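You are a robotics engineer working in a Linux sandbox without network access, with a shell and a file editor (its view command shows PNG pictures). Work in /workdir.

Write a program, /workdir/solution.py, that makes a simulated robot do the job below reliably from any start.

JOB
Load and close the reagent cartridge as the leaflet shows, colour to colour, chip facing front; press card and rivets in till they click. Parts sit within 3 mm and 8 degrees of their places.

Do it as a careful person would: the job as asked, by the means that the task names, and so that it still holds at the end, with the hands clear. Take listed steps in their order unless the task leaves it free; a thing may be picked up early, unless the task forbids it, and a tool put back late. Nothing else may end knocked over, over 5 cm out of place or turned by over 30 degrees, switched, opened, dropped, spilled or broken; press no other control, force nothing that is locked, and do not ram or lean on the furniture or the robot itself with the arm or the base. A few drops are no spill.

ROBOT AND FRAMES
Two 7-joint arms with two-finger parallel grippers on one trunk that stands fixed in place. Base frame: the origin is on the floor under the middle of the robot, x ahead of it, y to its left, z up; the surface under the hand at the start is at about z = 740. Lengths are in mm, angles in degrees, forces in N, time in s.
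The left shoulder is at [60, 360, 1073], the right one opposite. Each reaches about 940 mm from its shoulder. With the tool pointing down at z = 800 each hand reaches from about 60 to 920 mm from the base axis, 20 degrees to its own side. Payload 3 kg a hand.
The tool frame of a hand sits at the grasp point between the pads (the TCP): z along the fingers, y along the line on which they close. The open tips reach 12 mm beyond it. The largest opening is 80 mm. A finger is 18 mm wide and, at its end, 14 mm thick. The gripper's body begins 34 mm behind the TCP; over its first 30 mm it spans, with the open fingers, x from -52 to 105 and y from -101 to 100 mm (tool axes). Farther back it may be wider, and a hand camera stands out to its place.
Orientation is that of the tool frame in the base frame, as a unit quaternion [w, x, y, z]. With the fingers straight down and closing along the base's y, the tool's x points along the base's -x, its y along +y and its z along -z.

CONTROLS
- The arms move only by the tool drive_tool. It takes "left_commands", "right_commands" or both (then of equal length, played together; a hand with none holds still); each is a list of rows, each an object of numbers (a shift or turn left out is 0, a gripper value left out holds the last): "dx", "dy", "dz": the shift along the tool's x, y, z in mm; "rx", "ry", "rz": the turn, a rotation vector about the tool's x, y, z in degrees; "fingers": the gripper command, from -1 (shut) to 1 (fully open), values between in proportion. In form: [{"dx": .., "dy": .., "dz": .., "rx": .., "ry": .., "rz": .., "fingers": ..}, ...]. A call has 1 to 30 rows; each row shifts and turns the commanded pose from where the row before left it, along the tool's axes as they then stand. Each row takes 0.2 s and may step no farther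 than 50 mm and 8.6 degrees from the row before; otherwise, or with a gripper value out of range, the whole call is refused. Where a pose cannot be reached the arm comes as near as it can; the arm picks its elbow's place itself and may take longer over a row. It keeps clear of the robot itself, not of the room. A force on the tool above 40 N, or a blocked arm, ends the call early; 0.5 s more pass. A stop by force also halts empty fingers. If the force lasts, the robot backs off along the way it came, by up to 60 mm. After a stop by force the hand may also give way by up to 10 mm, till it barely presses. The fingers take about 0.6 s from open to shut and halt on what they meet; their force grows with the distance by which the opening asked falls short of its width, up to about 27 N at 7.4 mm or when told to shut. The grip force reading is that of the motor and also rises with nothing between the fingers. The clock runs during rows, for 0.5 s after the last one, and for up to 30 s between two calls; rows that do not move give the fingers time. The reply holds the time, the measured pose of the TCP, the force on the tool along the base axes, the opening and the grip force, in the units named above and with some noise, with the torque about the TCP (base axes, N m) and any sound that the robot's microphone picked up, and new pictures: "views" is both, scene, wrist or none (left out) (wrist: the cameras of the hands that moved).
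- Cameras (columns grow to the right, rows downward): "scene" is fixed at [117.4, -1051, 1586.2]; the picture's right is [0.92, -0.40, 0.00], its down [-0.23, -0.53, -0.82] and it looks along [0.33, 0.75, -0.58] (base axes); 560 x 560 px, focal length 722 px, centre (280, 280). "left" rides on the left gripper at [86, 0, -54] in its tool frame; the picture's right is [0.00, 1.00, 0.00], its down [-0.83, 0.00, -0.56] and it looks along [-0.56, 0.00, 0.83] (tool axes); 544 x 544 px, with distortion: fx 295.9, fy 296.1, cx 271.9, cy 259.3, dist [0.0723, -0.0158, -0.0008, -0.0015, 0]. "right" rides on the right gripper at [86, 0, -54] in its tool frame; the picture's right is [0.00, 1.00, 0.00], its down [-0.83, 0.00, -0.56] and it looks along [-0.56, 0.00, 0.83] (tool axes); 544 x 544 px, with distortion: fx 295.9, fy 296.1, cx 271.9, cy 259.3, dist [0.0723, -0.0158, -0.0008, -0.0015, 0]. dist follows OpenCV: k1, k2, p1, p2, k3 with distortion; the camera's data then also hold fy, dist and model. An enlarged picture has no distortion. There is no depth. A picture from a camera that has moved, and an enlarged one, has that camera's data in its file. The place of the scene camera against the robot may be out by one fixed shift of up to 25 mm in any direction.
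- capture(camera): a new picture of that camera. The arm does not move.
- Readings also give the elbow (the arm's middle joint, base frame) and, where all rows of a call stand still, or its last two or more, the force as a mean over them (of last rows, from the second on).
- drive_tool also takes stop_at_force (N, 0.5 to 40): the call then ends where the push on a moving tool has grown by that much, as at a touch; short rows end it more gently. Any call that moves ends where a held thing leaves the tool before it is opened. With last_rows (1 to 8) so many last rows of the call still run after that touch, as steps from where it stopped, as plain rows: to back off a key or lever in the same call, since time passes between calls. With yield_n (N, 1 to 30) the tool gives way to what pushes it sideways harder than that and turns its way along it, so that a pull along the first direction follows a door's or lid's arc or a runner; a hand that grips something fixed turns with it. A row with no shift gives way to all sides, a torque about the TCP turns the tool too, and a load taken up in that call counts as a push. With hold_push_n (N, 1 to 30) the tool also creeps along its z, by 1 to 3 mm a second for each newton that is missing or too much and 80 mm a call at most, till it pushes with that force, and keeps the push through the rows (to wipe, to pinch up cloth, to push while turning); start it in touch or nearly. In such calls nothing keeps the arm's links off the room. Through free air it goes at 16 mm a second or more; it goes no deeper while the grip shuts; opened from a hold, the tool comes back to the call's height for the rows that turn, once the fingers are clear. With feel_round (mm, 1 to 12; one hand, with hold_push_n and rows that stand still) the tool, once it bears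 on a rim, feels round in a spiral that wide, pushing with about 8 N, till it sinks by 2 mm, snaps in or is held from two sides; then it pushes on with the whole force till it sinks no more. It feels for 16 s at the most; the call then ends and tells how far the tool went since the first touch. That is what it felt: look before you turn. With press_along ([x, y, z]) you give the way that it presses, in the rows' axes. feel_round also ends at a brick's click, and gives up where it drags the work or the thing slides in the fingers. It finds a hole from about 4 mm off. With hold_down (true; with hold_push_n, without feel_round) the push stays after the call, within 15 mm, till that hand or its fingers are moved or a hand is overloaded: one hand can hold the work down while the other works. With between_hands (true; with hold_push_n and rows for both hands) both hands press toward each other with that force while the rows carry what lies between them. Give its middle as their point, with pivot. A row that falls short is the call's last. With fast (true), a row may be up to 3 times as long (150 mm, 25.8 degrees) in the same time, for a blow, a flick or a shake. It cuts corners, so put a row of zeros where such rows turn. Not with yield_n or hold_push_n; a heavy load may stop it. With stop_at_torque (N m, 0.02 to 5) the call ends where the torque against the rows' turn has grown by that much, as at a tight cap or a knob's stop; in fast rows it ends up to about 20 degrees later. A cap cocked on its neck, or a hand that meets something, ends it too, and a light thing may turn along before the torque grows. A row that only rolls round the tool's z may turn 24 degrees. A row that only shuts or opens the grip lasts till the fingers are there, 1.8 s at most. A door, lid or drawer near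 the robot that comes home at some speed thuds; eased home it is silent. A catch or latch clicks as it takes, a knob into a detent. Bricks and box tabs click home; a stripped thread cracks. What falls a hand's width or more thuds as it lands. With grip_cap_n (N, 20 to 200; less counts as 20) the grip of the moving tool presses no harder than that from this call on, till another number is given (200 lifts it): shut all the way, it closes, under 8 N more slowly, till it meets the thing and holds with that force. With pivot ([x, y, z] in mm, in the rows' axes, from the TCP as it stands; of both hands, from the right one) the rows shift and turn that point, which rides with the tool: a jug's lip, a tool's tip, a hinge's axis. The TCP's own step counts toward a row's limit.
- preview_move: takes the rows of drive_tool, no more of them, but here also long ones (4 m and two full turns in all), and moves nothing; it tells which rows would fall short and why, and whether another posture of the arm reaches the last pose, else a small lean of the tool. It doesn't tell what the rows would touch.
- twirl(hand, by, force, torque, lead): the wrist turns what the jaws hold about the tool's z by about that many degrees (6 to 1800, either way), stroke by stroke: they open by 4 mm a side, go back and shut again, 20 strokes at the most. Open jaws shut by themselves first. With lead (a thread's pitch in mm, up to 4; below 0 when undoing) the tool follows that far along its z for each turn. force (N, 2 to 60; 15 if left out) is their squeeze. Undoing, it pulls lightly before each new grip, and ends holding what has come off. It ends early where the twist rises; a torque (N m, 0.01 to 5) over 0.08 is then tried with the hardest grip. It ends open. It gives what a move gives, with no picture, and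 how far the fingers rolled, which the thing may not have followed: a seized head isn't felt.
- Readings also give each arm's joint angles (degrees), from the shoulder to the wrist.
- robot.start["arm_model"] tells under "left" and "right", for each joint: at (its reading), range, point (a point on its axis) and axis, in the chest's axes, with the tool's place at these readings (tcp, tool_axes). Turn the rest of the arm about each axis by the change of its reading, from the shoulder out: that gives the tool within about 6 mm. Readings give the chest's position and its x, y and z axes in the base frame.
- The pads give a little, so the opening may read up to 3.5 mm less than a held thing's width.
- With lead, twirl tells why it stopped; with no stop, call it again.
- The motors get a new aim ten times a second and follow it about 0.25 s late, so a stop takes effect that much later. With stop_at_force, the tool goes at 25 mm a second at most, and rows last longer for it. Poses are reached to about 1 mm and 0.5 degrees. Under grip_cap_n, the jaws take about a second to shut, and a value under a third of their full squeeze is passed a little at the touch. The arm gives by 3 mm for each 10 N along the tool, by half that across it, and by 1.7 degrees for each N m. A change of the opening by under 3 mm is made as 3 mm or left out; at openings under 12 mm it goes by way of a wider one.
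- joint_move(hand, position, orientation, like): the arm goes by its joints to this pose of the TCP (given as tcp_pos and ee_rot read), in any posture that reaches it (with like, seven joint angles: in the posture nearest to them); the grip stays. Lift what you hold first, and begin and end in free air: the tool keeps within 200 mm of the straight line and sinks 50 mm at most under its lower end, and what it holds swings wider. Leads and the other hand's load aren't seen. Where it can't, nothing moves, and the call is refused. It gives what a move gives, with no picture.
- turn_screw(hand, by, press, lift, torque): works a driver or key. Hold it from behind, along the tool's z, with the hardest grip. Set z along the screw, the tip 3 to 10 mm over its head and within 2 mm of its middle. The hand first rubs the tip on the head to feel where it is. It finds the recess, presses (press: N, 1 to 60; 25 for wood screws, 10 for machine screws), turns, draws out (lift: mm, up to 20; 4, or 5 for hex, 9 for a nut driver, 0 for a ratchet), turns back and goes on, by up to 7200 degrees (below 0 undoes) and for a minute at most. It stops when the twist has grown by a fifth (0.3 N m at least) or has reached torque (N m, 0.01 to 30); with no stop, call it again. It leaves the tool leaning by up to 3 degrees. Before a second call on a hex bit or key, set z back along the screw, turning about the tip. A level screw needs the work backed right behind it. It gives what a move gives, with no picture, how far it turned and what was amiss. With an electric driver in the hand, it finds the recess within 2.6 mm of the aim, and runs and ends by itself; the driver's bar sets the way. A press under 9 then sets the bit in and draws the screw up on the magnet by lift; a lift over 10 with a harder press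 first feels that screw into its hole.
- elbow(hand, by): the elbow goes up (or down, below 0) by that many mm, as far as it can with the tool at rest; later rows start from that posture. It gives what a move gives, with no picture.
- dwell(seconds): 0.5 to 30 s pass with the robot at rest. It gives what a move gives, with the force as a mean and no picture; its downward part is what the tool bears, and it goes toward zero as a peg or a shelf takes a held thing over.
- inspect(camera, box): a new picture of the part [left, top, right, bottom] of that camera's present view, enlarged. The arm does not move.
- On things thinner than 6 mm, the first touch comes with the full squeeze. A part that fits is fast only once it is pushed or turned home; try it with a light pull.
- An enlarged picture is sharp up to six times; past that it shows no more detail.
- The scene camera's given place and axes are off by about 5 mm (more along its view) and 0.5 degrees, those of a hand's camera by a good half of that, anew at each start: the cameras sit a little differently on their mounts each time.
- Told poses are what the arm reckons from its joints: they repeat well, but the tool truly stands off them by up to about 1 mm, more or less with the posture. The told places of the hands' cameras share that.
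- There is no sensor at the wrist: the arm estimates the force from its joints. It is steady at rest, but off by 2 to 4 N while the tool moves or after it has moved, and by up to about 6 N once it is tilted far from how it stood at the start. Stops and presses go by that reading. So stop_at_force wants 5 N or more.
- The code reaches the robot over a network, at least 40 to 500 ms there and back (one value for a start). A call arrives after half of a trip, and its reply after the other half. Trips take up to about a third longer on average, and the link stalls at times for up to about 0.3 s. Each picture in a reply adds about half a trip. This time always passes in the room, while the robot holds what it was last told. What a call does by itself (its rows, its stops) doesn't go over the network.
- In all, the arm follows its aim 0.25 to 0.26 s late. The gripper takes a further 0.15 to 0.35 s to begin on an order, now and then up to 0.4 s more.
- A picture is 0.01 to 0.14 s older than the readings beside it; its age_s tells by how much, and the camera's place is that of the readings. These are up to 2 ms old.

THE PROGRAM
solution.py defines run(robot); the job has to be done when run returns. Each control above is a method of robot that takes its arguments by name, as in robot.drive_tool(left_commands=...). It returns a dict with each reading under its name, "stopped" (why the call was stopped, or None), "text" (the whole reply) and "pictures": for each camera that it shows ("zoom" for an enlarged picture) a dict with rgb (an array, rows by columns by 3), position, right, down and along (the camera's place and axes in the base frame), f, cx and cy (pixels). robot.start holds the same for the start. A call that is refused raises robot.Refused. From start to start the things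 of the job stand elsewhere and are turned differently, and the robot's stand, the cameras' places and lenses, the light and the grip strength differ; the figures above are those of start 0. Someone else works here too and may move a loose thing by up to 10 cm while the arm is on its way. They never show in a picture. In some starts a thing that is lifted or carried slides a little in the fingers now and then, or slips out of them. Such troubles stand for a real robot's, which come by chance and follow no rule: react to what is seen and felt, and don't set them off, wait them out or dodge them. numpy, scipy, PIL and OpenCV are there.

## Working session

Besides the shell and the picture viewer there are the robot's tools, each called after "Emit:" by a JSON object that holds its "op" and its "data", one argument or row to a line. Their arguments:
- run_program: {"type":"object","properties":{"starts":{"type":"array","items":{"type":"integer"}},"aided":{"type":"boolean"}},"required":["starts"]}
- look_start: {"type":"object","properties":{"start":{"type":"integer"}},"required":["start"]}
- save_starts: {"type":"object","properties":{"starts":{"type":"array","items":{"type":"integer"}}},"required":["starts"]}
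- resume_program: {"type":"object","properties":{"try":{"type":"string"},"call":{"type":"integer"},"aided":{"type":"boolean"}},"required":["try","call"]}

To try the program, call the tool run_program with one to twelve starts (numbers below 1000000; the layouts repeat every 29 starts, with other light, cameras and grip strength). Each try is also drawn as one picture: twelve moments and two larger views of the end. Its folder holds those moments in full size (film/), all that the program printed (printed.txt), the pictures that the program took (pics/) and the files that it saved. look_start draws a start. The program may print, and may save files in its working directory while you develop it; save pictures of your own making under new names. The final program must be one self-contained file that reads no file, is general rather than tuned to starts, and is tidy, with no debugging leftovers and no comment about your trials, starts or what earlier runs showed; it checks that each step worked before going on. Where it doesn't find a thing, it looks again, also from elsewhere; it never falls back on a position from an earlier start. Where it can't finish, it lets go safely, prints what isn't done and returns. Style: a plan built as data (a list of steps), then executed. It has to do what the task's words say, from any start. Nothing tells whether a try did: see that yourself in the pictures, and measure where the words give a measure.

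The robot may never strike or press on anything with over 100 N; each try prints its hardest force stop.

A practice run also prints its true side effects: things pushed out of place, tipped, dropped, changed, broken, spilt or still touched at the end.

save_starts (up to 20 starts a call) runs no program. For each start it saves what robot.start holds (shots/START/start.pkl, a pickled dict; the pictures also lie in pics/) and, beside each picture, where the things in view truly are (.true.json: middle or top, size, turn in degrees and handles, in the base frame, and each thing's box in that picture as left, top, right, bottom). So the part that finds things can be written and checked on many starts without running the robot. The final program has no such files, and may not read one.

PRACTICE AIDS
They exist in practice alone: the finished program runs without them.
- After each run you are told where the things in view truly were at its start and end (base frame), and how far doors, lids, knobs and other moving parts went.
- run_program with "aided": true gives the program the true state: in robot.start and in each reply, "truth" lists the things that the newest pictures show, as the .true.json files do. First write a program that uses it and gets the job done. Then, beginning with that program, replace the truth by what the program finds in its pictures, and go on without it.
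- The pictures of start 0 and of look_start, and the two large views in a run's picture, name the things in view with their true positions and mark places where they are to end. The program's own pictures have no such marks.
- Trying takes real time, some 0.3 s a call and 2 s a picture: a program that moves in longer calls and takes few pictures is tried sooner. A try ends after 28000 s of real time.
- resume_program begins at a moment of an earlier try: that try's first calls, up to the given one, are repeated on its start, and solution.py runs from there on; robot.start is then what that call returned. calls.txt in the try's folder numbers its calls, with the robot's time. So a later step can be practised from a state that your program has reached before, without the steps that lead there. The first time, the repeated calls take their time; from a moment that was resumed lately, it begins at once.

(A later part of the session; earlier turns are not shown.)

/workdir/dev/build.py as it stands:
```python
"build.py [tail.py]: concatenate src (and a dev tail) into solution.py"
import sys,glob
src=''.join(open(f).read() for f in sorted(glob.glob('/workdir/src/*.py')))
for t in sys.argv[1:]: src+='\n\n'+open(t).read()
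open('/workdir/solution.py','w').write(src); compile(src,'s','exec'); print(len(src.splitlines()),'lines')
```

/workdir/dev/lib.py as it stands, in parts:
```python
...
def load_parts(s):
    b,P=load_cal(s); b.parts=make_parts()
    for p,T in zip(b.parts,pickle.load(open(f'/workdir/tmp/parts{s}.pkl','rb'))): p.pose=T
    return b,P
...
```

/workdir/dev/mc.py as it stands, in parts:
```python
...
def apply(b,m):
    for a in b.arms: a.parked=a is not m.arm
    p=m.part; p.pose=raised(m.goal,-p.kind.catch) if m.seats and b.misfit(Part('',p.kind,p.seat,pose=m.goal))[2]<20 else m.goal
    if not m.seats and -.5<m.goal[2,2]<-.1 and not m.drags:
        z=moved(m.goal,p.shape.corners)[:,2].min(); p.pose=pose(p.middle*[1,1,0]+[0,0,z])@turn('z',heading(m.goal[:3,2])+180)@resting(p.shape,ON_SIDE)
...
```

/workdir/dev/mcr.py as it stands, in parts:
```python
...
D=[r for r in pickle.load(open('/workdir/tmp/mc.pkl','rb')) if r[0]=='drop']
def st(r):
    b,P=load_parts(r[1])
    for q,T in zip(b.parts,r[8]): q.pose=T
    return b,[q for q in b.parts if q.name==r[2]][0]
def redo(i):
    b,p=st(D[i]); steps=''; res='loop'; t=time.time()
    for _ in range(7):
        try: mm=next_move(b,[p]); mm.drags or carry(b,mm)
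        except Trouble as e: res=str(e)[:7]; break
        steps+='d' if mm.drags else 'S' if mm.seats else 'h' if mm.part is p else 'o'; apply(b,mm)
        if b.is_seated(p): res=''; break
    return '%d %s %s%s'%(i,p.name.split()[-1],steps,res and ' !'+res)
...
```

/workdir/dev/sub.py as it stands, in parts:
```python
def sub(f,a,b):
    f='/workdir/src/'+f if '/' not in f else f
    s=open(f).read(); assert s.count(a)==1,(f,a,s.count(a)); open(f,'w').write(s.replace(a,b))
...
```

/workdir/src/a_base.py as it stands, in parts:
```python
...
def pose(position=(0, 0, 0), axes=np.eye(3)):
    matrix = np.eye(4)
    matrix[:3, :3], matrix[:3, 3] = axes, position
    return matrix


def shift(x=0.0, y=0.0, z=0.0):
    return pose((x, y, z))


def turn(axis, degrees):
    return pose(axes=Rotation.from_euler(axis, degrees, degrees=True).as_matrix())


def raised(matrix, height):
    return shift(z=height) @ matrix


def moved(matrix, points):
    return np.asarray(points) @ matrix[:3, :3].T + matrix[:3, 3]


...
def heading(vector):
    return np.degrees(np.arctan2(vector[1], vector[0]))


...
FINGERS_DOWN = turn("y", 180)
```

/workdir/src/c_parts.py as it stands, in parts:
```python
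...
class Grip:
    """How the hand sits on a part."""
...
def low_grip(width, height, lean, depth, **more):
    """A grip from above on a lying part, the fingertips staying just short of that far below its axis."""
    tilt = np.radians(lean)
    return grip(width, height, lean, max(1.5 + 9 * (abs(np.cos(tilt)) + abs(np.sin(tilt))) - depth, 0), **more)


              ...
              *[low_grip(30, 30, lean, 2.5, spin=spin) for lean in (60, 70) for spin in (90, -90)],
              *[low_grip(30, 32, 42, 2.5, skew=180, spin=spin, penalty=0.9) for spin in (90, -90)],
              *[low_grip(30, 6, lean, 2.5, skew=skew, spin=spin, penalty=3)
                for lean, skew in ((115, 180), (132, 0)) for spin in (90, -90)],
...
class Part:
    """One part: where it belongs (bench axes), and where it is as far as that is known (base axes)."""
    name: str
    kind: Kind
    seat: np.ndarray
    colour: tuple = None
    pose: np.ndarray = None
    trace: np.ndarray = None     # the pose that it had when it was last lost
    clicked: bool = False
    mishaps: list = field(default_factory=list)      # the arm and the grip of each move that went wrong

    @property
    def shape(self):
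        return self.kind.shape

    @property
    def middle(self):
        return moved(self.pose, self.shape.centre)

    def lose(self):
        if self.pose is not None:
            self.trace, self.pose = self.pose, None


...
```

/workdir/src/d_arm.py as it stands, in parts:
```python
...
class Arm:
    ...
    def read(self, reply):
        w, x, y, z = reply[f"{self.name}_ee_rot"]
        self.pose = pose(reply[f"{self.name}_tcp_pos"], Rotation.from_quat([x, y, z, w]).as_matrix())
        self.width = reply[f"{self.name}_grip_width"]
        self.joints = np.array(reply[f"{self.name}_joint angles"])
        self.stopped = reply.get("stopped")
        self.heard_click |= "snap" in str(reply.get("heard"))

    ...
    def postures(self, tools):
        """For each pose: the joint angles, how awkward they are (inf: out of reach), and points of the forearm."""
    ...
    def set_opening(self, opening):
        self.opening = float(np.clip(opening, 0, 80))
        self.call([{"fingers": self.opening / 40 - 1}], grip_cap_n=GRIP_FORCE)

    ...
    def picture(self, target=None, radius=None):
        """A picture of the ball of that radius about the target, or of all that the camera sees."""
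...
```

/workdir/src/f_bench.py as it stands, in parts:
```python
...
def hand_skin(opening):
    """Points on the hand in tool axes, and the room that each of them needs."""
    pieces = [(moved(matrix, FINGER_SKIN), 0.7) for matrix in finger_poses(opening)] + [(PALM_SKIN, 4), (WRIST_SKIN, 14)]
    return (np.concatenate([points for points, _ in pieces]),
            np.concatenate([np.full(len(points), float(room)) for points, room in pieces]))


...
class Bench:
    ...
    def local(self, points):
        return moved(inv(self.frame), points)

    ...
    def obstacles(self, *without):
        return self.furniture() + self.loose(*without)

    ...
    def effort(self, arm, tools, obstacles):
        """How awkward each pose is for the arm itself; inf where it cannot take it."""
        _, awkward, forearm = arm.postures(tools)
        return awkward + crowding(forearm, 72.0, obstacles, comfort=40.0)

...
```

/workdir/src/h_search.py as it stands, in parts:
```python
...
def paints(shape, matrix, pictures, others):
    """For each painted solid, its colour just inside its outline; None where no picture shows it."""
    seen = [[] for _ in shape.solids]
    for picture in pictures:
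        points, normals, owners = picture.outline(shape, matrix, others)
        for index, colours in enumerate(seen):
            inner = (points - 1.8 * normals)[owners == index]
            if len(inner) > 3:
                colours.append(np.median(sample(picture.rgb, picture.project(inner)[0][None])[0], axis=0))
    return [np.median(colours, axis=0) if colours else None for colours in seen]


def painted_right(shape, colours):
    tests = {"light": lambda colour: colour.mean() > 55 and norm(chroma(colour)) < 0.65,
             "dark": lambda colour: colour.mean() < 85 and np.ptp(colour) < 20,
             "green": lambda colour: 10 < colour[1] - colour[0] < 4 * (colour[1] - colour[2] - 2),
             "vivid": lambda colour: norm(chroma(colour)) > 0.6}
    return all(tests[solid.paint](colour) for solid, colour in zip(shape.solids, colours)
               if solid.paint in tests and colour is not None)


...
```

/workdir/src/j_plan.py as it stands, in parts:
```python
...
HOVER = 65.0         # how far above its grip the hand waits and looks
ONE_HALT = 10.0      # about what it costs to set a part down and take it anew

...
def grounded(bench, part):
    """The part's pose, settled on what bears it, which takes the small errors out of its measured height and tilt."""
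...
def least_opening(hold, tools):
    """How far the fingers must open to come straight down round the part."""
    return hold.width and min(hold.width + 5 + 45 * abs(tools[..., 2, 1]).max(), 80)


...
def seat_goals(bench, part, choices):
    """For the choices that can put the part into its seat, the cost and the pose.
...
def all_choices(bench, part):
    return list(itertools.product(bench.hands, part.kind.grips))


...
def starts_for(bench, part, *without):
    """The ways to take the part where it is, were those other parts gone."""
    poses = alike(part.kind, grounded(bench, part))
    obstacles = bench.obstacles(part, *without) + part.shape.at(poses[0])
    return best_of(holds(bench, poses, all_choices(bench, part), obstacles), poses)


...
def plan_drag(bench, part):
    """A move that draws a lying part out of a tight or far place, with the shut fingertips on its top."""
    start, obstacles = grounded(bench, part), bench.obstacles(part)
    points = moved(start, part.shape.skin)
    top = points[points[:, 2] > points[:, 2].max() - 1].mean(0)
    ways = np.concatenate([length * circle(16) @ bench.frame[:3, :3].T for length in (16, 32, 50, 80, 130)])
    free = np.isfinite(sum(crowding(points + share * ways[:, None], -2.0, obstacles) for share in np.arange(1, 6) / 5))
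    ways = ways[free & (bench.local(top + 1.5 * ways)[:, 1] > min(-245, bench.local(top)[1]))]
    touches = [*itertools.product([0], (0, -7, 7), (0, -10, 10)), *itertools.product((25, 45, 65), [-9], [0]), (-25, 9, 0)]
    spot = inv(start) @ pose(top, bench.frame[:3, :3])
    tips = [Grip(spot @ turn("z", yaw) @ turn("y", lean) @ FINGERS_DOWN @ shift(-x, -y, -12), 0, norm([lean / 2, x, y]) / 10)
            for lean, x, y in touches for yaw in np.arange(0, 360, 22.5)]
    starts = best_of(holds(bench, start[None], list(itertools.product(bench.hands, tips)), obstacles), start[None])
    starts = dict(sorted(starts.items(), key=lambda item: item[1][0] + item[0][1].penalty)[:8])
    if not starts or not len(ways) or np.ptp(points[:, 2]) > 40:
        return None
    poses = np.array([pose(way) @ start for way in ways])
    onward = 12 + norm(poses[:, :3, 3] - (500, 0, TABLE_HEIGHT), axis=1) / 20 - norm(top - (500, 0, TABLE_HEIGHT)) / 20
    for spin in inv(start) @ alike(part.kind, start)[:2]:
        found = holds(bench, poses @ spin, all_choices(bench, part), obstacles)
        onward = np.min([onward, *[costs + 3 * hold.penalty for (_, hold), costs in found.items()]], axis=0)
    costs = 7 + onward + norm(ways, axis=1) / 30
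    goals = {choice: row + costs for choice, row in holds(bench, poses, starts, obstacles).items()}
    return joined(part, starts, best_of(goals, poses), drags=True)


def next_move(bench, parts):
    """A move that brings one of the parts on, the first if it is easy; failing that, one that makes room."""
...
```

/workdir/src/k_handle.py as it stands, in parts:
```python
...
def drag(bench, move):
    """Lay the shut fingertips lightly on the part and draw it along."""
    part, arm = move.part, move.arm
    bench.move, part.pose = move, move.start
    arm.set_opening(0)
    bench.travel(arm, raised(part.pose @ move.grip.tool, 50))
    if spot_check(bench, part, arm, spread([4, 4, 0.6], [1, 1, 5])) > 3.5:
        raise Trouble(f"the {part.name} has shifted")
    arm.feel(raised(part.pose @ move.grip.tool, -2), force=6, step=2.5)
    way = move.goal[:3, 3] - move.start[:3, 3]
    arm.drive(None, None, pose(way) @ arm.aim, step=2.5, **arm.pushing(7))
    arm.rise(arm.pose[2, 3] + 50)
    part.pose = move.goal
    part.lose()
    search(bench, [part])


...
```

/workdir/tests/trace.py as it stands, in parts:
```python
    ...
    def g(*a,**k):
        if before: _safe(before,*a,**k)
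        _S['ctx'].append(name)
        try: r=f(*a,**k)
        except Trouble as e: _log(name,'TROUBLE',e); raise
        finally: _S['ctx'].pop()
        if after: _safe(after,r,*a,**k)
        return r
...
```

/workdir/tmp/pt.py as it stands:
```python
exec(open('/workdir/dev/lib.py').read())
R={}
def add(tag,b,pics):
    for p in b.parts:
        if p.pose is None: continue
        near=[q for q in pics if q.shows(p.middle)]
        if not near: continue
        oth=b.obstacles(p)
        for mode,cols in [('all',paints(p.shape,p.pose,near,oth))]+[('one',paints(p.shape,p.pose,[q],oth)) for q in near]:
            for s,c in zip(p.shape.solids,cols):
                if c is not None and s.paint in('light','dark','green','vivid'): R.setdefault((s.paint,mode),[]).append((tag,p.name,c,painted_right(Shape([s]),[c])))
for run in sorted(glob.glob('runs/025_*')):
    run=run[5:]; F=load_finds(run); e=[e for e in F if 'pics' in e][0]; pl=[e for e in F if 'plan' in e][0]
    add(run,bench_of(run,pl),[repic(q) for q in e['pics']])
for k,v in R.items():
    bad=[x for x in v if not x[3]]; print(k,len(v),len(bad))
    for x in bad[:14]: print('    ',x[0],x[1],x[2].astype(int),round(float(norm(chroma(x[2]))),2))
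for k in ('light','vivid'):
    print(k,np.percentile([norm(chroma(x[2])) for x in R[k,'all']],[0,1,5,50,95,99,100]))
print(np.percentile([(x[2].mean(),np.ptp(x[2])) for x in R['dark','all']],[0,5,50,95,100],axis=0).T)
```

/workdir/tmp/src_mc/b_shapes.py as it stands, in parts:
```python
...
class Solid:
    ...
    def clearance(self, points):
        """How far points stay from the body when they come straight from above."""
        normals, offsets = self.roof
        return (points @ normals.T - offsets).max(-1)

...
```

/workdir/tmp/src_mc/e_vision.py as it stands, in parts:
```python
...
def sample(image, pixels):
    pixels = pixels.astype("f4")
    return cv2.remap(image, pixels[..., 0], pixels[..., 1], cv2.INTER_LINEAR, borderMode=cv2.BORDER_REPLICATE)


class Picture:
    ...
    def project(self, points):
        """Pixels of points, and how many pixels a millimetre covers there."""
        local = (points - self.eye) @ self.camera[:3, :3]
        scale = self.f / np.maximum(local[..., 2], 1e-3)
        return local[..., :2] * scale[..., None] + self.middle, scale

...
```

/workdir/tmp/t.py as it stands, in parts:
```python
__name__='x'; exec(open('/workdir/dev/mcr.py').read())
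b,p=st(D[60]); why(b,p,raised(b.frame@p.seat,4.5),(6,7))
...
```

```bash
cd /workdir && cat > tmp/e.py <<'E'
exec(open('/workdir/dev/sub.py').read())
sub('h_search','''                colours.append(np.median(sample(picture.rgb, picture.project(inner)[0][None])[0], axis=0))''','''                colours.extend(sample(picture.rgb, picture.project(inner)[0][None])[0])''')
sub('h_search','colour.mean() < 85 and np.ptp(colour) < 20','colour.mean() < 105 and np.ptp(colour) < 28')
E
cat dev/sub.py; python3 tmp/e.py; export OMP_NUM_THREADS=1 OPENBLAS_NUM_THREADS=1; python3 tmp/pt.py | grep -v "^     .*"; cat dev/fv.py | head -30; ls dev tmp | tr '\n' ' '
```

```text
def sub(f,a,b):
    f='/workdir/src/'+f if '/' not in f else f
    s=open(f).read(); assert s.count(a)==1,(f,a,s.count(a)); open(f,'w').write(s.replace(a,b))
def swap(f,start,end,new):
    "replace from the text start up to (not including) the text end; end None = to the end of the file"
    f='/workdir/src/'+f; s=open(f).read(); assert s.count(start)==1,(f,start,s.count(start)); i=s.index(start); j=len(s) if end is None else s.index(end,i+1)
    open(f,'w').write(s[:i]+new+s[j:])
('light', 'all') 104 2
('light', 'one') 405 14
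('vivid', 'all') 64 0
('vivid', 'one') 245 2
('green', 'all') 8 0
('green', 'one') 38 0
('dark', 'all') 63 0
('dark', 'one') 234 11
light [0.01 0.01 0.05 0.21 0.48 0.77 0.79]
vivid [0.68 0.69 0.74 0.9  0.96 0.97 0.97]
[[12.5  14.73 32.33 69.17 81.  ]
 [ 0.    0.78  3.5  17.37 19.25]]
"fv.py run n[:ctx] ... -> tmp/a.png"
exec(open('/workdir/dev/lib.py').read())
F=load_fits(sys.argv[1]); ims=[]
for a in sys.argv[2:]:
    n,_,c=a.partition(':'); ims.append(fit_view([e for e in F if e['n']==int(n) and c in e['ctx']][0],int(os.environ.get('SZ',440))))
C=min(4,len(ims)); ims+=[0*ims[0]]*(-len(ims)%C)
cv2.imwrite('/workdir/tmp/a.png',np.vstack([np.hstack(ims[i:i+C]) for i in range(0,len(ims),C)])[...,::-1])
dev: ba.py blocked.py build.py calall.py cands.py det.py fd.py fv.py handgrid.py lib.py mc.py mcr.py mcv.py mont.py plan.py probe_lib.py resid.py sh.py sub.py tr.sh truth.py why.py  tmp: a.png b.png cal0.pkl cal1.pkl cal11.pkl cal14.pkl cal16.pkl cal18.pkl cal2.pkl cal20.pkl cal23.pkl cal28.pkl cal4.pkl cal5.pkl cal8.pkl cand0.pkl cand1.pkl cand11.pkl cand14.pkl cand16.pkl cand18.pkl cand2.pkl cand20.pkl cand23.pkl cand28.pkl cand4.pkl cand5.pkl cand8.pkl e.py k.py m0.png m1.png m2.png mc.log mc.pkl o1.py o2.py o3.py o4.py o5.py o6.py p.py pads.pkl par.pkl par2.pkl parts0.pkl parts1.pkl parts11.pkl parts14.pkl parts16.pkl parts18.pkl parts2.pkl parts20.pkl parts23.pkl parts28.pkl parts4.pkl parts5.pkl parts8.pkl pt.py pv.png q.py r.py sol016.py solution_023.py src_mc t.py true.pkl Traceback (most recent call last):
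  File "/workdir/tmp/e.py", line 2, in <module>
    sub('h_search','''                colours.append(np.median(sample(picture.rgb, picture.project(inner)[0][None])[0], axis=0))''','''                colours.extend(sample(picture.rgb, picture.project(inner)[0][None])[0])''')
    ~~~^^^^^^^^^^^^^^^^^^^^^^^^^^^^^^^^^^^^^^^^^^^^^^^^^^^^^^^^^^^^^^^^^^^^^^^^^^^^^^^^^^^^^^^^^^^^^^^^^^^^^^^^^^^^^^^^^^^^^^^^^^^^^^^^^^^^^^^^^^^^^^^^^^^^^^^^^^^^^^^^^^^^^^^^^^^^^^^^^^^^^^^^^^^^^^^^^^^^^^^^^^^^^^^^^^^^^^^^^^^
  File "<string>", line 3, in sub
FileNotFoundError: [Errno 2] No such file or directory: '/workdir/src/h_search'
```

```bash
cd /workdir && sed -i "s/'h_search'/'h_search.py'/" tmp/e.py; python3 tmp/e.py; export OMP_NUM_THREADS=1 OPENBLAS_NUM_THREADS=1; python3 tmp/pt.py | grep -v "^     .*" ; python3 tmp/pt.py | head -3; cat dev/det.py; cat dev/mc.py dev/mcr.py dev/mcv.py
```

```text
('light', 'all') 104 0
('light', 'one') 405 14
('vivid', 'all') 64 0
('vivid', 'one') 245 2
('green', 'all') 8 0
('green', 'one') 38 0
('dark', 'all') 63 0
('dark', 'one') 234 0
light [0.   0.01 0.05 0.23 0.45 0.49 0.57]
vivid [0.66 0.69 0.75 0.9  0.97 0.97 0.98]
[[12.83 16.07 33.33 75.07 80.67]
 [ 0.    0.55  4.   15.9  17.5 ]]
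('light', 'all') 104 0
('light', 'one') 405 14
     025_start12 teal tank [117 227 215] 0.84
exec(open('/workdir/dev/lib.py').read())
from multiprocessing import Pool
cv2.setNumThreads(1)
DEBUG={}; _fk=find_kind
def find_kind(b,m,p,mp):
    r=_fk(b,m,p,mp); DEBUG[m[0].kind]=r; return r
def job(s):
    b,P=load_cal(s); b.parts=make_parts(); T=truths(b,P); t=time.time(); pics=P['survey']
    d=find_parts(b,pics); t=time.time()-t; msg=['amb '+p.name for p in d]
    for p in b.parts:
        if p.pose is None: msg.append('MISSING '+p.name); continue
        q=[f[0].quality for f,_ in DEBUG[p.kind] if f[0].pose is p.pose][0]
        c=p.middle; w=p.name.split()
        tr=[x for x in T if w[-1] in x['name'] and (not p.colour or x['name'].startswith(w[0]))]
        x=min(tr,key=lambda x:norm(c-x['centre'])); e=norm(c-x['centre']); tilt=angle(p.pose[:3,2],UP)
        if p.kind is RIVETS and e>3:
            if q<.62: msg.append('riv? %s t%d q%.2f'%(b.local(c).round(),tilt,q))
        elif e>3 or abs(tilt-x['tilt'])>4 or q<.6: msg.append('BAD %s e%.1f tilt %d/%d q%.2f'%(p.name,e,tilt,x['tilt'],q))
    for k,S in DEBUG.items():
        n=sum(p.kind is k for p in b.parts)
        if len(S)>n: msg.append('extra %s %.2f|'%(KINDS.index(k),S[n-1][0][0].quality)+str([(round(f[0].quality,2),b.local(moved(f[0].pose,k.shape.centre)).round().tolist()) for f,_ in S[n:n+2]]))
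    pickle.dump([p.pose for p in b.parts],open(f'/workdir/tmp/parts{s}.pkl','wb'))
    return '%d (%ds) '%(s,t)+'; '.join(msg)
S=list(map(int,sys.argv[1:])) or [0,1,2,4,5,8,11,14,16,18,20,23,28]
with Pool(2) as pool:
    for r in pool.imap(job,S): print(r,flush=True)
"kinematic Monte Carlo of drops: mc.py seed count"
exec(open('/workdir/dev/lib.py').read())
from multiprocessing import Pool
import copy
cv2.setNumThreads(1)
def put(arm,T): arm.aim=arm.pose=T; arm.joints=arm.postures(T[None])[0][0]
def carry(b,m):
    m.held=m.grip.tool; put(m.arm,raised(m.start@m.held,MARGIN)); m.arm.width=m.grip.width; keep=m.part.pose; m.part.pose=None
    foot=moved(m.goal,m.part.shape.corners)[:,2].min(); tool=raised(m.goal@m.held,b.point(0,0,POST_TOP)[2]-foot if m.seats else 0)
    if m.seats: tool=pose(-36*tool[:3,2]*[1,1,0])@tool
    try: return b.free_route(m.arm,raised(tool,MARGIN),load_of(m))
    finally: m.part.pose=keep
def apply(b,m):
    for a in b.arms: a.parked=a is not m.arm
    p=m.part; p.pose=raised(m.goal,-p.kind.catch) if m.seats and b.misfit(Part('',p.kind,p.seat,pose=m.goal))[2]<20 else m.goal
    if not m.seats and -.5<m.goal[2,2]<-.1 and not m.drags:
        z=moved(m.goal,p.shape.corners)[:,2].min(); p.pose=pose(p.middle*[1,1,0]+[0,0,z])@turn('z',heading(m.goal[:3,2])+180)@resting(p.shape,ON_SIDE)
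def land(b,p,at,rng):
    obs=b.obstacles(p); k=p.kind
    rests={TANKS:[UPRIGHT]*4+[ON_SIDE]*4+[ON_EDGE],VIALS:[UPRIGHT]+[tipped(88.5)]*4,TUBES:[tipped(88.5)],CARDS:[ON_EDGE,inv(ON_EDGE)],RIVETS:[ON_SIDE]*6+[ON_HEAD],COVERS:[UPRIGHT]}[k]
    for n in range(200):
        xy=at[:2]+rng.normal(0,14+n/2,2); yaw=rng.uniform(0,360) if k is not COVERS else heading(p.pose[:,0])+rng.normal(0,8)
        z=b.floor(np.r_[xy,0],obs)
        if z<700 or z>815: continue
        T=shift(*xy,z)@turn('z',yaw)@resting(p.shape,rests[rng.integers(len(rests))])
        if np.isfinite(crowding(moved(T,p.shape.skin)[None],-.3,obs))[0]: return T
def job(a):
    s,seed,rate=a; rng=np.random.default_rng([s,seed]); b,P=load_parts(s); del P; out=[]
    order=[p for p in b.parts if p.pose is not None and abs(b.local(p.middle)[0])<130 and b.local(p.middle)[1]>55]
    for p in order:
        m=plan_move(b,p,False)
        if m: apply(b,m)
    for group in (b.parts[:3],b.parts[3:7],b.parts[7:11],b.parts[11:13],b.parts[13:14],b.parts[14:]):
        for n in range(14):
            left=[p for p in group if p.pose is not None and not b.is_seated(p)]
            if not left: break
            try: m=next_move(b,left); t=time.time(); R=None if m.drags else carry(b,m); t=time.time()-t
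            except Trouble as e: out.append(('BASE',s,str(e))); break
            if R is not None:
                p=m.part; foot=(carried(R,load_of(m))[...,2].min(1)-748); bad=~np.isfinite(m.arm.postures(R)[1])
                out.append(('route',s,p.name,len(R),foot.round().astype(int).tolist(),int(bad.sum()),round(t,2)))
                if rng.random()<rate*(3 if p.kind in(CARDS,TUBES) else 1):
                    keep=[q.pose for q in b.parts]; i=int(min(rng.uniform(0,1),rng.uniform(0,1.3))*len(R)); T=land(b,p,moved(R[i]@inv(m.held),p.shape.centre),rng)
                    if T is not None:
                        p.pose=T; state=[q.pose for q in b.parts]; steps=''; res='loop'
                        for _ in range(8):
                            try: mm=next_move(b,[p]); mm.drags or carry(b,mm)
                            except Trouble as e: res=str(e)[:14]; break
                            steps+='d' if mm.drags else 'S' if mm.seats else 'h' if mm.part is p else 'o'; apply(b,mm)
                            if b.is_seated(p): res='ok'; break
                        out.append(('drop',s,p.name,res,steps,b.local(moved(T,p.shape.centre)).round().astype(int).tolist(),round(angle(T[:3,2],UP)),round(heading(b.frame[:3,:3].T@T[:3,2])),state))
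                    for q,k in zip(b.parts,keep): q.pose=k
            apply(b,m)
    return out
if __name__=='__main__':
    seed,count,rate=int(sys.argv[1]),int(sys.argv[2]),float(sys.argv[3]); L=list(map(int,sys.argv[4:])) or [0,1,2,4,5,8,11,14,16,18,20,23,28]; allr=[]
    with Pool(2) as pool:
        for r in pool.imap_unordered(job,[(s,seed+i,rate) for i in range(count) for s in L]): allr+=r; pickle.dump(allr,open('/workdir/tmp/mc.pkl','wb'))
"replay the failed (or all of a kind) drops of tmp/mc.pkl"
exec(open('/workdir/dev/mc.py').read().split("if __name__")[0])
D=[r for r in pickle.load(open('/workdir/tmp/mc.pkl','rb')) if r[0]=='drop']
def st(r):
    b,P=load_parts(r[1])
    for q,T in zip(b.parts,r[8]): q.pose=T
    return b,[q for q in b.parts if q.name==r[2]][0]
def redo(i):
    b,p=st(D[i]); steps=''; res='loop'; t=time.time()
    for _ in range(7):
        try: mm=next_move(b,[p]); mm.drags or carry(b,mm)
        except Trouble as e: res=str(e)[:7]; break
        steps+='d' if mm.drags else 'S' if mm.seats else 'h' if mm.part is p else 'o'; apply(b,mm)
        if b.is_seated(p): res=''; break
    return '%d %s %s%s'%(i,p.name.split()[-1],steps,res and ' !'+res)
if __name__=='__main__':
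    with Pool(2) as pool: print('; '.join(pool.map(redo,[i for i,r in enumerate(D) if r[3]!='ok']+[i for i,r in enumerate(D) if r[2]=='cover'][:5],1)))
import pickle,collections,sys
R=pickle.load(open('/workdir/tmp/mc.pkl','rb')); D=[r for r in R if r[0]=='drop']
print('routes',sum(r[0]=='route' for r in R),'with IK-bad poses',sum(r[0]=='route' and r[5]>0 for r in R),collections.Counter(r[1:] for r in R if r[0]=='BASE'))
for k in ('tank','vial','card','tube','cover','rivet'):
    d=[r for r in D if k in r[2]]; print(k,len(d),'fail',sum(r[3]!='ok' for r in d),collections.Counter(r[4] for r in d if r[3]=='ok').most_common(5))
for i,r in enumerate(D):
    if r[3]!='ok' and (len(sys.argv)<2 or sys.argv[1] in r[2]): print(i,r[1],r[2].split()[-1],r[3][:7],*r[4:8])
```

```bash
cd /workdir && export OMP_NUM_THREADS=1 OPENBLAS_NUM_THREADS=1; python3 dev/mcv.py card | cut -c1-200; cat > tmp/q.py <<'E'
exec(open('/workdir/dev/mcr.py').read().split("if __name__=='__main__':\n    with")[0])
for s in (8,28):
    b,P=load_parts(s); c=b.parts[11]
    for p in b.parts[:11]: p.pose=b.frame@p.seat
    T=raised(b.frame@c.seat,c.kind.catch); print(s,[a.name for a in b.hands])
    for h,l in itertools.product((30,32,33,34),(36,39,42,45)):
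        gs=[low_grip(30,h,l,2.5,skew=180,spin=sp) for sp in (90,-90)]
        r=seat_goals(b,c,list(itertools.product(b.hands,gs)))
        print(h,l,[(a.name[0],gs.index(g),round(float(v[0]),1)) for (a,g),v in r.items()],end=' | ')
    print()
    r=seat_goals(b,c,all_choices(b,c)); print([(a.name[0],c.kind.grips.index(g),round(float(v[0]),1)) for (a,g),v in r.items()])
E
python3 tmp/q.py
```

```text
routes 1120 with IK-bad poses 8 Counter()
tank 62 fail 0 [('S', 40), ('hS', 14), ('hhS', 8)]
vial 194 fail 10 [('S', 85), ('hS', 64), ('hhS', 16), ('dhS', 5), ('ohhS', 3)]
card 52 fail 8 [('S', 11), ('SS', 9), ('hSS', 8), ('hS', 7), ('ohS', 3)]
tube 52 fail 3 [('hS', 13), ('dS', 11), ('S', 11), ('dhS', 7), ('ddhS', 2)]
cover 19 fail 0 [('dS', 11), ('S', 8)]
rivet 130 fail 1 [('S', 67), ('hS', 44), ('hhS', 9), ('dhS', 5), ('dS', 4)]
60 8 card loop hhhhhhhh [-123, -106, 6] 90 104
121 28 card loop hhhhhhhh [-49, -8, 62] 90 115
172 8 card loop hhhhhhhh [-270, -95, 12] 90 81
226 28 card loop hhhhhhhh [-242, -119, 2] 90 119
302 8 card loop ooodhhhh [-149, -130, 2] 90 80
374 28 card loop hhhhhhhh [-218, -95, 2] 90 -67
438 8 card loop hhhhhhhh [-261, -93, 12] 90 -11
493 28 card loop hhhhhhhh [-188, -97, 18] 90 27
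8 ['left', 'right']
30 36 [] | 30 39 [] | 30 42 [] | 30 45 [] | 32 36 [] | 32 39 [] | 32 42 [] | 32 45 [] | 33 36 [] | 33 39 [] | 33 42 [] | 33 45 [] | 34 36 [('r', 0, 2.5), ('r', 1, 8.5)] | 34 39 [] | 34 42 [] | 34 45 [] | 
[('r', 0, 0.1), ('r', 1, 0.1)]
28 ['left', 'right']
30 36 [] | 30 39 [] | 30 42 [] | 30 45 [] | 32 36 [] | 32 39 [] | 32 42 [] | 32 45 [] | 33 36 [] | 33 39 [] | 33 42 [] | 33 45 [] | 34 36 [('r', 0, 2.5), ('r', 1, 8.5)] | 34 39 [] | 34 42 [] | 34 45 [] | 
[('r', 0, 0.1), ('r', 1, 0.1)]
```

```bash
cd /workdir && export OMP_NUM_THREADS=1 OPENBLAS_NUM_THREADS=1; cat > tmp/q.py <<'E'
exec(open('/workdir/dev/mcr.py').read().split("if __name__=='__main__':\n    with")[0])
for s in (8,28):
    b,P=load_parts(s); c=b.parts[11]
    for p in b.parts[:11]: p.pose=b.frame@p.seat
    for up in (0,2,3,4):
      T=raised(b.frame@c.seat,c.kind.catch+up)
      why(b,c,T,[6,7])
    h=c.kind.grips[6]; t=raised(T,-4)@h.tool; pts,nd=hand_skin(least_opening(h,t)); cl=np.min([o.clearance(moved(t,pts)) for o in b.obstacles(c)],0); k=(cl-nd).argmin(); print(pts[k],cl[k])
E
python3 tmp/q.py; cat src/d_arm.py
```

```text
g6 -1.1@[-26 14 54] ; g7 8.1@[54 0 17] [([72, 70, -27, 61, -10, 43, 74], (inf)), ([-16, 35, 9, 144, -1, -33, -7], (inf))]
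g6 -1.1@[-26 14 54] ; g7 10.1@[54 0 17] [([72, 69, -26, 62, -11, 43, 74], (inf)), ([-16, 35, 9, 144, -1, -33, -7], (inf))]
g6 -0.2@[-26 14 54] ; g7 11.1@[-88 -36 17] [([71, 75, -32, 53, -5, 46, 72], (inf)), ([-16, 35, 9, 144, -1, -33, -7], (inf))]
g6 0.8@[-26 14 54] [([44, 81, 14, 27, 7, 117, -130], (inf)), ([-5, 51, 0, 79, -2, 92, -182], (0.2))]; g7 12.1@[-88 -36 17] [([68, 81, -27, 39, -9, 50, 73], (inf)), ([-16, 34, 9, 144, -1, -33, -7], (inf))]
[ 9.   28.01 -6.  ] -0.43131194651482474
g6 -1.1@[-26 14 54] ; g7 8.1@[54 0 18] [([58, 99, -25, 6, -10, 66, 72], (inf)), ([-16, 36, 11, 141, -1, -33, -9], (inf))]
g6 -1.1@[-26 14 54] ; g7 10.1@[54 0 18] [([67, 76, -27, 50, -10, 52, 74], (inf)), ([-16, 36, 11, 141, -1, -33, -9], (inf))]
g6 -0.3@[-26 14 54] ; g7 11.1@[54 0 18] [([55, 99, -26, 6, -9, 71, 71], (inf)), ([-16, 36, 11, 141, -1, -33, -9], (inf))]
g6 0.7@[-26 14 54] [([36, 74, 20, 42, 4, 94, -128], (inf)), ([-2, 54, 0, 73, -2, 94, -183], (0.2))]; g7 12.1@[54 0 18] [([71, 76, -27, 48, -12, 42, 77], (inf)), ([-16, 36, 11, 141, -1, -33, -9], (inf))]
[ 9. 28. -6.] -0.4261239236614074


# ---------------------------------------------------------------- arms

ROW_KEYS = ("dx", "dy", "dz", "rx", "ry", "rz", "fingers")
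GRIP_FORCE = 20.0        # N; the parts are of thin plastic


def tool_heading(tool):
    """The hand's turn about the upright, 0 with the camera toward the robot."""
    return np.degrees(np.arctan2(-tool[..., 0, 1], tool[..., 1, 1]))


def line(start, end, step):
    """Poses from the start to the end, each within one row of the one before."""
    distance, turned_by = gap(start, end)
    count = int(max(distance / step, turned_by / 8.4)) + 1
    return [between(start, end, (index + 1) / count) for index in range(count)]


class Arm:
    """One arm with its gripper and camera."""

    def __init__(self, robot, name):
        self.robot, self.name = robot, name
        start, model = robot.start, robot.start["arm_model"][name]
        chest = pose(start["chest position"], np.transpose(start["chest axes"]))
        self.joint_points = moved(chest, model["point"])
        self.joint_axes = unit(np.array(model["axis"]) @ chest[:3, :3].T)
        self.zero_joints, self.limits = np.array(model["at"]), np.array(model["range"]).T
        self.zero_tool = chest @ pose(model["tcp"], Rotation.from_matrix(np.transpose(model["tool_axes"])).as_matrix())
        self.shoulder = self.joint_points[0]
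        self.heard_click = False         # since it was last cleared
        self.read(start)
        self.aim, self.opening = self.pose, 80.0
        self.mount = inv(pose(self.pose[:3, 3], self.zero_tool[:3, :3])) @ camera_pose(start["pictures"][name])
        self.lens = start["pictures"][name]
        self.correction = np.eye(4)      # of the camera's told pose, in its own axes
        self.frame = None                # the cartridge's pose as this arm reckons it
        self.parked = False

    def read(self, reply):
        w, x, y, z = reply[f"{self.name}_ee_rot"]
        self.pose = pose(reply[f"{self.name}_tcp_pos"], Rotation.from_quat([x, y, z, w]).as_matrix())
        self.width = reply[f"{self.name}_grip_width"]
        self.joints = np.array(reply[f"{self.name}_joint angles"])
        self.stopped = reply.get("stopped")
        self.heard_click |= "snap" in str(reply.get("heard"))

    @property
    def is_loaded(self):
        return self.opening == 0 and self.width > 1.5 and "left the tool" not in str(self.stopped)

    def is_at(self, target):
        distance, turned_by = gap(self.pose, target)
        return distance < 4 and turned_by < 2

    def kinematics(self, joints):
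        """For rows of joint angles: the tool's poses, and a point and the direction of each joint's axis."""
        axes, origin = np.tile(np.eye(3), (len(joints), 1, 1)), 0
        points, directions = [], []
        for point, axis, turns in zip(self.joint_points, self.joint_axes, np.radians(joints - self.zero_joints).T):
            points.append(origin + axes @ point)
            directions.append(axes @ axis)
            cross, turns = np.cross(np.eye(3), axis), turns[:, None, None]
            axes = axes @ (np.eye(3) + np.sin(turns) * cross + (1 - np.cos(turns)) * (cross @ cross))
            origin = points[-1] - axes @ point
        links = np.tile(np.eye(4), (len(joints), 1, 1))
        links[:, :3, :3], links[:, :3, 3] = axes, origin
        return links @ self.zero_tool, np.stack(points, 1), np.stack(directions, 1)

    def bearing(self, tools):
        """The direction of the tool as seen from the shoulder."""
        return heading((tools[..., :3, 3] - self.shoulder).T)

    def roll(self, tools):
        """The last joint's angle if the tool pointed down."""
        middle = self.limits[:, 6].mean()
        roll = np.sign(self.joint_axes[6, 2]) * (tool_heading(tools) - self.bearing(tools))
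        return (roll - middle + 180) % 360 - 180 + middle

    def upright(self, position, roll):
        """The pose with the fingers straight down and the last joint at that angle, or near its limit."""
        roll = np.clip(roll, *(self.limits[:, 6] + [8, -8]))
        turned_by = self.bearing(pose(position)) + np.sign(self.joint_axes[6, 2]) * roll
        return pose(position) @ turn("z", turned_by) @ FINGERS_DOWN

    def route(self, target, step):
        """Poses, a row apart, that lead to the target, with the fingers down for any long way or turn."""
        first, last = self.roll(self.aim), self.roll(target)
        first += 360 * np.round((self.joints[6] - first) / 360)
        distance, turned_by = gap(self.aim, target)
        corners = [self.aim, target]
        if distance > 150 or turned_by > 40 or abs(last - first) > 60:
            count = 2 + int(abs(last - first) / 60)
            places = np.linspace(self.aim[:3, 3], target[:3, 3], count)
            corners[1:1] = map(self.upright, places, np.linspace(first, last, count))
        return np.array([self.aim] + [tool for a, b in zip(corners, corners[1:]) for tool in line(a, b, step)])

    def drawn_in(self, tools):
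        """The poses, drawn toward the shoulder by as much as they would overstretch the arm."""
        elbow, wrist = self.joint_points[3:5]
        longest = norm(elbow - self.shoulder) + norm(wrist - elbow) - 6
        *aside, back = moved(inv(self.zero_tool), wrist)
        way = tools[:, :3, 3] + back * tools[:, :3, 2] - self.shoulder
        length = np.hypot((way * tools[:, :3, 2]).sum(1), norm(np.cross(way, tools[:, :3, 2]), axis=1) - norm(aside))
        tools = tools.copy()
        tools[:, :2, 3] -= 1.1 * np.maximum(length - longest, 0)[:, None] * unit(way[:, :2])
        return tools

    def postures(self, tools):
        """For each pose: the joint angles, how awkward they are (inf: out of reach), and points of the forearm."""
        joints = np.tile([0.0, 25, 0, 110, 0, 45, 0], (len(tools), 1))
        joints[:, 0] = self.bearing(tools) * np.sign(self.joint_axes[0, 2])
        joints[:, 6] = self.roll(tools)
        low, high = self.limits
        for _ in range(22):
            reached, points, directions = self.kinematics(joints)
            shifts = (tools[:, :3, 3] - reached[:, :3, 3]) / 300
            turns = np.cross(reached[:, :3, :3], tools[:, :3, :3], axis=1).sum(2) / 2
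            error = np.c_[shifts, turns]
            size = norm(error, axis=1)
            error *= np.minimum(1, 0.3 / (size + 1e-9))[:, None]
            columns = np.concatenate([np.cross(directions, reached[:, None, :3, 3] - points) / 300, directions], 2)
            ease = np.radians(np.maximum(low + 25 - joints, 0) - np.maximum(joints - high + 25, 0)) * 0.3
            ease[:, 2] -= 0.04 * np.radians(joints[:, 2])
            wanted = error - np.einsum("nji,nj->ni", columns, ease)
            gram = columns.transpose(0, 2, 1) @ columns + 2e-3 * np.eye(6)
            joints = joints + np.degrees(ease + (columns @ np.linalg.solve(gram, wanted[..., None]))[..., 0])
            joints = np.clip(joints, low, high)
        room = np.minimum(joints - low, high - joints)
        room[:, 3] = np.minimum(room[:, 3] + 5, joints[:, 3] - 36)
        awkward = (np.maximum(1 - room / 35, 0) ** 2).sum(1) * 3 + (joints[:, 2] / 70) ** 2
        awkward[(size > 0.01) | (room.min(1) < 6)] = np.inf
        shares = np.linspace(0, 1, 6)[None, :, None]
        return joints, awkward, points[:, 4:5] * (1 - shares) + points[:, 3:4] * shares

    def call(self, rows, **options):
        """Play rows. The robot's own aim drifts from the one kept here, so that is drawn toward the reading."""
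        for first in range(0, len(rows), 30):
            self.read(self.robot.drive_tool(**{f"{self.name}_commands": rows[first:first + 30]}, **options))
            if self.stopped:
                break
        distance, turned_by = gap(self.aim, self.pose)
        astray = self.stopped or distance > 1.5 or turned_by > 1
        self.aim = between(self.aim, self.pose, 1 if astray else 0.4)
        self.parked = False

    def drive(self, *targets, step=40.0, **options):
        """Go along straight lines through the poses; None is a short pause."""
        rows = []
        for target in targets:
            for onward in [self.aim] if target is None else line(self.aim, target, step):
                change, self.aim = inv(self.aim) @ onward, onward
                numbers = [*change[:3, 3], *rotation_vector(change[:3, :3]), self.opening / 40 - 1]
                rows.append(dict(zip(ROW_KEYS, map(float, numbers))))
        self.call(rows, **options)

    def feel(self, target, force=8.0, step=4.0):
        """Go slowly to the pose, or till something is touched; tells how far short the tool stayed."""
        self.drive(target, step=step, stop_at_force=force)
        return gap(self.pose, target)[0]

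    def pushing(self, force):
        """The options of a call that pushes straight down, whichever way the tool leans."""
        return {"hold_push_n": float(force), "press_along": (-self.pose[2, :3]).tolist()}

    def press(self, force, rows=6, **options):
        self.call([{}] * rows, **self.pushing(force), **options)
        self.aim = self.pose

    def rise(self, height):
        """Go straight up to that height. The first step is long: after a push the robot's aim lies deep."""
        for _ in range(3):
            if height - self.pose[2, 3] > 3:
                self.drive(raised(self.aim, height - self.aim[2, 3]), step=49)

    def set_opening(self, opening):
        self.opening = float(np.clip(opening, 0, 80))
        self.call([{"fingers": self.opening / 40 - 1}], grip_cap_n=GRIP_FORCE)

    def jump(self, target, joints):
        """Go by the joints to the pose, in about that posture; tells whether the robot found a way."""
        x, y, z, w = Rotation.from_matrix(target[:3, :3]).as_quat().tolist()
        try:
            self.read(self.robot.joint_move(hand=self.name, position=target[:3, 3].tolist(),
                                            orientation=[w, x, y, z], like=joints.tolist()))
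        except self.robot.Refused:
            return False
        self.aim, self.parked = self.pose, False
        return True

    def unwind(self, height):
        """Straight moves can wind the shoulder's joints up against each other; undo that, staying above that height.

        If it cannot be done on the spot, the upper arm is first stood nearly upright, where those joints turn freely.
        """
        joints = self.postures(self.aim[None])[0][0]
        if abs(joints - self.joints)[:3].max() < 50:
            return
        sag = self.pose[2, 3] - self.kinematics(np.linspace(self.joints, joints, 9))[0][:, 2, 3].min()
        self.rise(height + np.clip(sag, 0, 50) + 10)
        if not self.jump(self.aim, self.postures(self.aim[None])[0][0]):
            for twist in np.linspace(np.clip(self.joints[0], -135, 135), 0, 4):
                joints = np.array([twist, np.copysign(10, self.joints[1]), -twist, 120, 0, 60, self.joints[6]])
                self.jump(self.kinematics(joints[None])[0][0], joints)

    def picture(self, target=None, radius=None):
        """A picture of the ball of that radius about the target, or of all that the camera sees."""
        size = self.lens["rgb"].shape[0]
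        half, middle = size / 2, np.full(2, size / 2)
        if target is not None:
            point = moved(inv(self.pose @ self.mount @ self.correction), target)
            flat = point[:2] / point[2]
            half = np.clip(self.lens["f"] * radius * norm(point) / point[2] ** 2, size / 12, size / 2)
            middle = flat * (1 + self.lens["dist"][0] * (flat @ flat)) * self.lens["f"] + [self.lens["cx"], self.lens["cy"]]
        side = 2 * int(half)
        left, top = np.clip(middle - side / 2, 0, size - side).astype(int).tolist()
        reply = self.robot.inspect(camera=self.name, box=[left, top, left + side, top + side])
        return Picture(reply["pictures"]["zoom"], self)
```

```bash
cd /workdir && export OMP_NUM_THREADS=1 OPENBLAS_NUM_THREADS=1; cat > tmp/e.py <<'E'
exec(open('/workdir/dev/sub.py').read())
sub('c_parts.py','''              *[low_grip(30, 32, 42, 2.5, skew=180, spin=spin, penalty=0.9) for spin in (90, -90)],
''','''              *[low_grip(30, height, 42, 2.5, skew=180, spin=spin, penalty=penalty)
                for height, penalty in ((32, 0.9), (35.5, 2)) for spin in (90, -90)],
''')
E
python3 tmp/e.py; time timeout 560 python3 dev/mcr.py
```

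```text
3 vial dhS; 24 vial dhS; 26 vial S; 60 card hS; 111 vial doohhS; 121 card SS; 122 tube hhS; 128 vial ohS; 154 vial hhS; 172 card S; 226 card SS; 244 vial dhS; 292 tube hS; 302 card ddddddd !loop; 320 vial hS; 364 rivet  !no grip; 374 card hS; 379 vial dhS; 380 vial ddddddd !loop; 438 card ddddddd !loop; 478 tube dhS; 493 card hS; 6 cover S; 30 cover S; 62 cover S; 85 cover S; 137 cover S
real	0m43.670s
user	1m22.288s
sys	0m0.697s
```

```bash
cd /workdir && export OMP_NUM_THREADS=1 OPENBLAS_NUM_THREADS=1; cat > tmp/q.py <<'E'
exec(open('/workdir/dev/mcr.py').read().split("if __name__=='__main__':\n    with")[0])
for i in (302,438,380):
    b,p=st(D[i]); print(i,D[i][1:3],D[i][5:8])
    for _ in range(4):
        S=starts_for(b,p); mm=next_move(b,[p]); print('  ',[(a.name[0],p.kind.grips.index(g)) for a,g in S],'->',mm.drags,round(mm.cost,1),b.local(moved(mm.goal,p.shape.centre))); apply(b,mm)
E
python3 tmp/q.py
```

```text
302 (8, 'chip card') ([-149, -130, 2], 90, 80)
   [] -> True 10.3 [-199.13 -130.02    2.05]
   [('l', 15), ('l', 19), ('r', 5), ('r', 15), ('r', 19)] -> True 9.1 [-183.13 -130.02    2.04]
   [('l', 15), ('l', 19), ('r', 3), ('r', 5), ('r', 15), ('r', 19)] -> True 9.2 [-199.13 -130.02    2.05]
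   [('l', 15), ('l', 19), ('r', 5), ('r', 15), ('r', 19)] -> True 9.1 [-183.13 -130.02    2.04]
438 (8, 'chip card') ([-261, -93, 12], 90, -11)
   [('l', 11), ('l', 13), ('l', 17), ('l', 19), ('l', 21), ('r', 3), ('r', 5), ('r', 13), ('r', 15), ('r', 17), ('r', 19), ('r', 21)] -> True 7.9 [-245.9   -87.05   12.01]
   [('l', 11), ('l', 13), ('l', 17), ('l', 19), ('l', 21), ('r', 3), ('r', 5), ('r', 13), ('r', 15), ('r', 17), ('r', 19), ('r', 21)] -> True 7.7 [-239.77  -72.27   12.01]
   [('l', 11), ('l', 13), ('l', 17), ('l', 19), ('l', 21), ('r', 3), ('r', 5), ('r', 13), ('r', 15), ('r', 17), ('r', 19), ('r', 21)] -> True 7.6 [-239.77  -56.27   12.01]
   [('l', 11), ('l', 13), ('r', 3), ('r', 5), ('r', 13), ('r', 15), ('r', 17), ('r', 19), ('r', 21)] -> True 7.6 [-224.99  -50.14   12.01]
380 (0, 'yellow vial') ([110, 110, 1], 88, -15)
   [] -> True 18.5 [103.93  95.52   0.87]
   [] -> True 18.6 [87.93 95.52  0.83]
   [] -> True 18.8 [71.93 95.52  0.83]
   [] -> True 19.0 [55.93 95.52  0.83]
```

```bash
cd /workdir && export OMP_NUM_THREADS=1 OPENBLAS_NUM_THREADS=1; cat > tmp/e.py <<'E'
exec(open('/workdir/dev/sub.py').read())
sub('j_plan.py','ONE_HALT = 10.0      # about what it costs to set a part down and take it anew','ONE_HALT = 18.0      # what it counts that a part will have to be set down and taken once more')
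sub('j_plan.py','costs = 7 + onward + norm(ways, axis=1) / 30','costs = 7 + 8 * part.dragged + onward + norm(ways, axis=1) / 30')
sub('c_parts.py','''    clicked: bool = False
''','''    clicked: bool = False
    dragged: int = 0
''')
sub('k_handle.py','''    bench.move, part.pose = move, move.start
    arm.set_opening(0)
''','''    bench.move, part.pose = move, move.start
    part.dragged += 1
    arm.set_opening(0)
''')
E
python3 tmp/e.py; cat > tmp/q.py <<'E'
exec(open('/workdir/dev/mcr.py').read().split("if __name__=='__main__':\n    with")[0])
print(redo(302),redo(438))
b,p=st(D[380]); mm=next_move(b,[p]); apply(b,mm); print(b.local(b.leaflet[:3,3]),heading(b.frame[:3,:3].T@b.leaflet[:3,0]),p.middle)
G=p.kind.grips; why(b,p,p.pose,[i for i,g in enumerate(G) if g.width>50][:6])
b,p=st(D[364]); print(D[364][1:3],D[364][5:8]); why(b,p,p.pose)
E
python3 tmp/q.py
```

```text
302 card dhSS 438 card hSS
[ 94.03 124.21  -7.46] 5.226465789713897 [ 802.37 -160.21  748.91]
g33 -4.1@[ 87 201 123] ; g34 -35.0@[ 87 201 123] ; g35 -5.5@[ 0 -72 -4] ; g36 -31.7@[ 87 201 123] ; g37 -6.1@[ 0 -72 -4] ; g38 -28.5@[ 87 201 123] 
(23, 'back right rivet') ([148, -8, 9], 90, -141)
g2 -75.6@[ 0 -72 -4] ; g3 -53.4@[ 0 0 63] ; g4 -50.4@[ 0 0 63] ; g5 -50.4@[ 0 0 63] ; g6 -31.6@[ 0 0 63] ; g7 -28.6@[ 0 0 63] ; g8 -38.8@[ 0 0 63] ; g9 -20.8@[ 0 0 63] ; g10 -24.5@[ 0 0 63] ; g11 -20.8@[ 0 0 63] ; g12 -28.5@[ 0 0 63] ; g13 -20.0@[ 0 0 63] ; g14 -17.4@[ 0 0 63] ; g15 -20.8@[ 0 0 63] ; g16 -24.5@[ 0 0 63] ; g17 -20.8@[ 0 0 63] ; g18 -28.5@[ 0 0 63] ; g19 -20.0@[ 0 0 63] ; g20 -17.4@[ 0 0 63] ; g21 -19.9@[ 0 0 63] ; g22 -24.5@[ 0 0 63] ; g23 -17.3@[ 0 0 63] ; g24 -27.6@[ 0 0 63] ; g25 -20.0@[ 0 0 63] ; g26 -13.9@[ 0 0 63] ; g27 -19.9@[ 0 0 63] ; g28 -24.5@[ 0 0 63] ; g29 -17.3@[ 
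```

```bash
cd /workdir && export OMP_NUM_THREADS=1 OPENBLAS_NUM_THREADS=1; cat > tmp/q.py <<'E'
exec(open('/workdir/dev/mcr.py').read().split("if __name__=='__main__':\n    with")[0])
b,p=st(D[364]); bench,part=b,p
start, obstacles = grounded(bench, part), bench.obstacles(part)
points = moved(start, part.shape.skin)
top = points[points[:, 2] > points[:, 2].max() - 1].mean(0); print(b.local(top),top)
spot = inv(start) @ pose(top, bench.frame[:3, :3])
for lean,x,y in [(0,7,0),(0,-7,0),(25,-9,0),(-25,9,0),(45,-9,0)]:
  for yaw in (0,180):
    g=Grip(spot @ turn("z", yaw) @ turn("y", lean) @ FINGERS_DOWN @ shift(-x, -y, -12), 0); t=start@g.tool
    pts,nd=hand_skin(0); cl=np.min([o.clearance(moved(t,pts)) for o in obstacles],0)-nd; k=cl.argmin(); print(lean,x,yaw,pts[k],cl[k].round(1),[(a.postures(t[None])[0][0].round(),b.effort(a,t[None],obstacles)) for a in b.hands] if cl[k]>0 else '')
E
python3 tmp/q.py
```

```text
[142.92 -12.54  16.42] [ 654.23 -176.43  764.86]
0 7 0 [ 18.    62.52 -34.  ] -2.1 
0 7 180 [-18.  -52.9 -34. ] -6.6 
0 -7 0 [ 96.61  13.   -49.17] -9.2 
0 -7 180 [-18.   -62.52 -34.  ] -2.1 
25 -9 0 [ 9. 14. 12.] -4.1 
25 -9 180 [-52. -16. -45.] -19.1 
-25 9 0 [ 96.61  13.   -49.17] -34.2 
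-25 9 180 [ -9. -14.  12.] -4.1 
45 -9 0 [ 9. 14. 12.] -0.5 
45 -9 180 [-52. -16. -45.] -42.7 
```

```bash
cd /workdir && export OMP_NUM_THREADS=1 OPENBLAS_NUM_THREADS=1; cat > tmp/e.py <<'E'
exec(open('/workdir/dev/sub.py').read())
sub('j_plan.py','''    touches = [*itertools.product([0], (0, -7, 7), (0, -10, 10)), *itertools.product((25, 45, 65), [-9], [0]), (-25, 9, 0)]
''','''    touches = [(0, 0), (0, -7), (0, 7), (12, -9), (25, -9), (45, -9), (65, -9), (-25, 9)]
''')
sub('j_plan.py','''for lean, x, y in touches for yaw''','''for lean, x in touches for y in (0, -10, 10) for yaw''')
sub('/workdir/dev/mc.py','''    p=m.part; p.pose=raised''','''    p=m.part; p.dragged+=m.drags; p.pose=raised''')
sub('/workdir/dev/mc.py','''for q,k in zip(b.parts,keep): q.pose=k''','''for q,k in zip(b.parts,keep): q.pose=k; q.dragged=0''')
E
python3 tmp/e.py; cat > tmp/q.py <<'E'
exec(open('/workdir/dev/mcr.py').read().split("if __name__=='__main__':\n    with")[0])
print(redo(364))
E
python3 tmp/q.py; python3 dev/build.py tests/trace.py tests/drops.py; (nohup python3 dev/det.py > tmp/det.log 2>&1; nohup python3 dev/mc.py 10 3 0.4 > tmp/mc.log 2>&1) > /dev/null 2>&1 &
```

```text
364 rivet  !no grip
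2154 lines
```

```bash
cd /workdir && python3 dev/build.py tests/trace.py
```

```text
2125 lines
```

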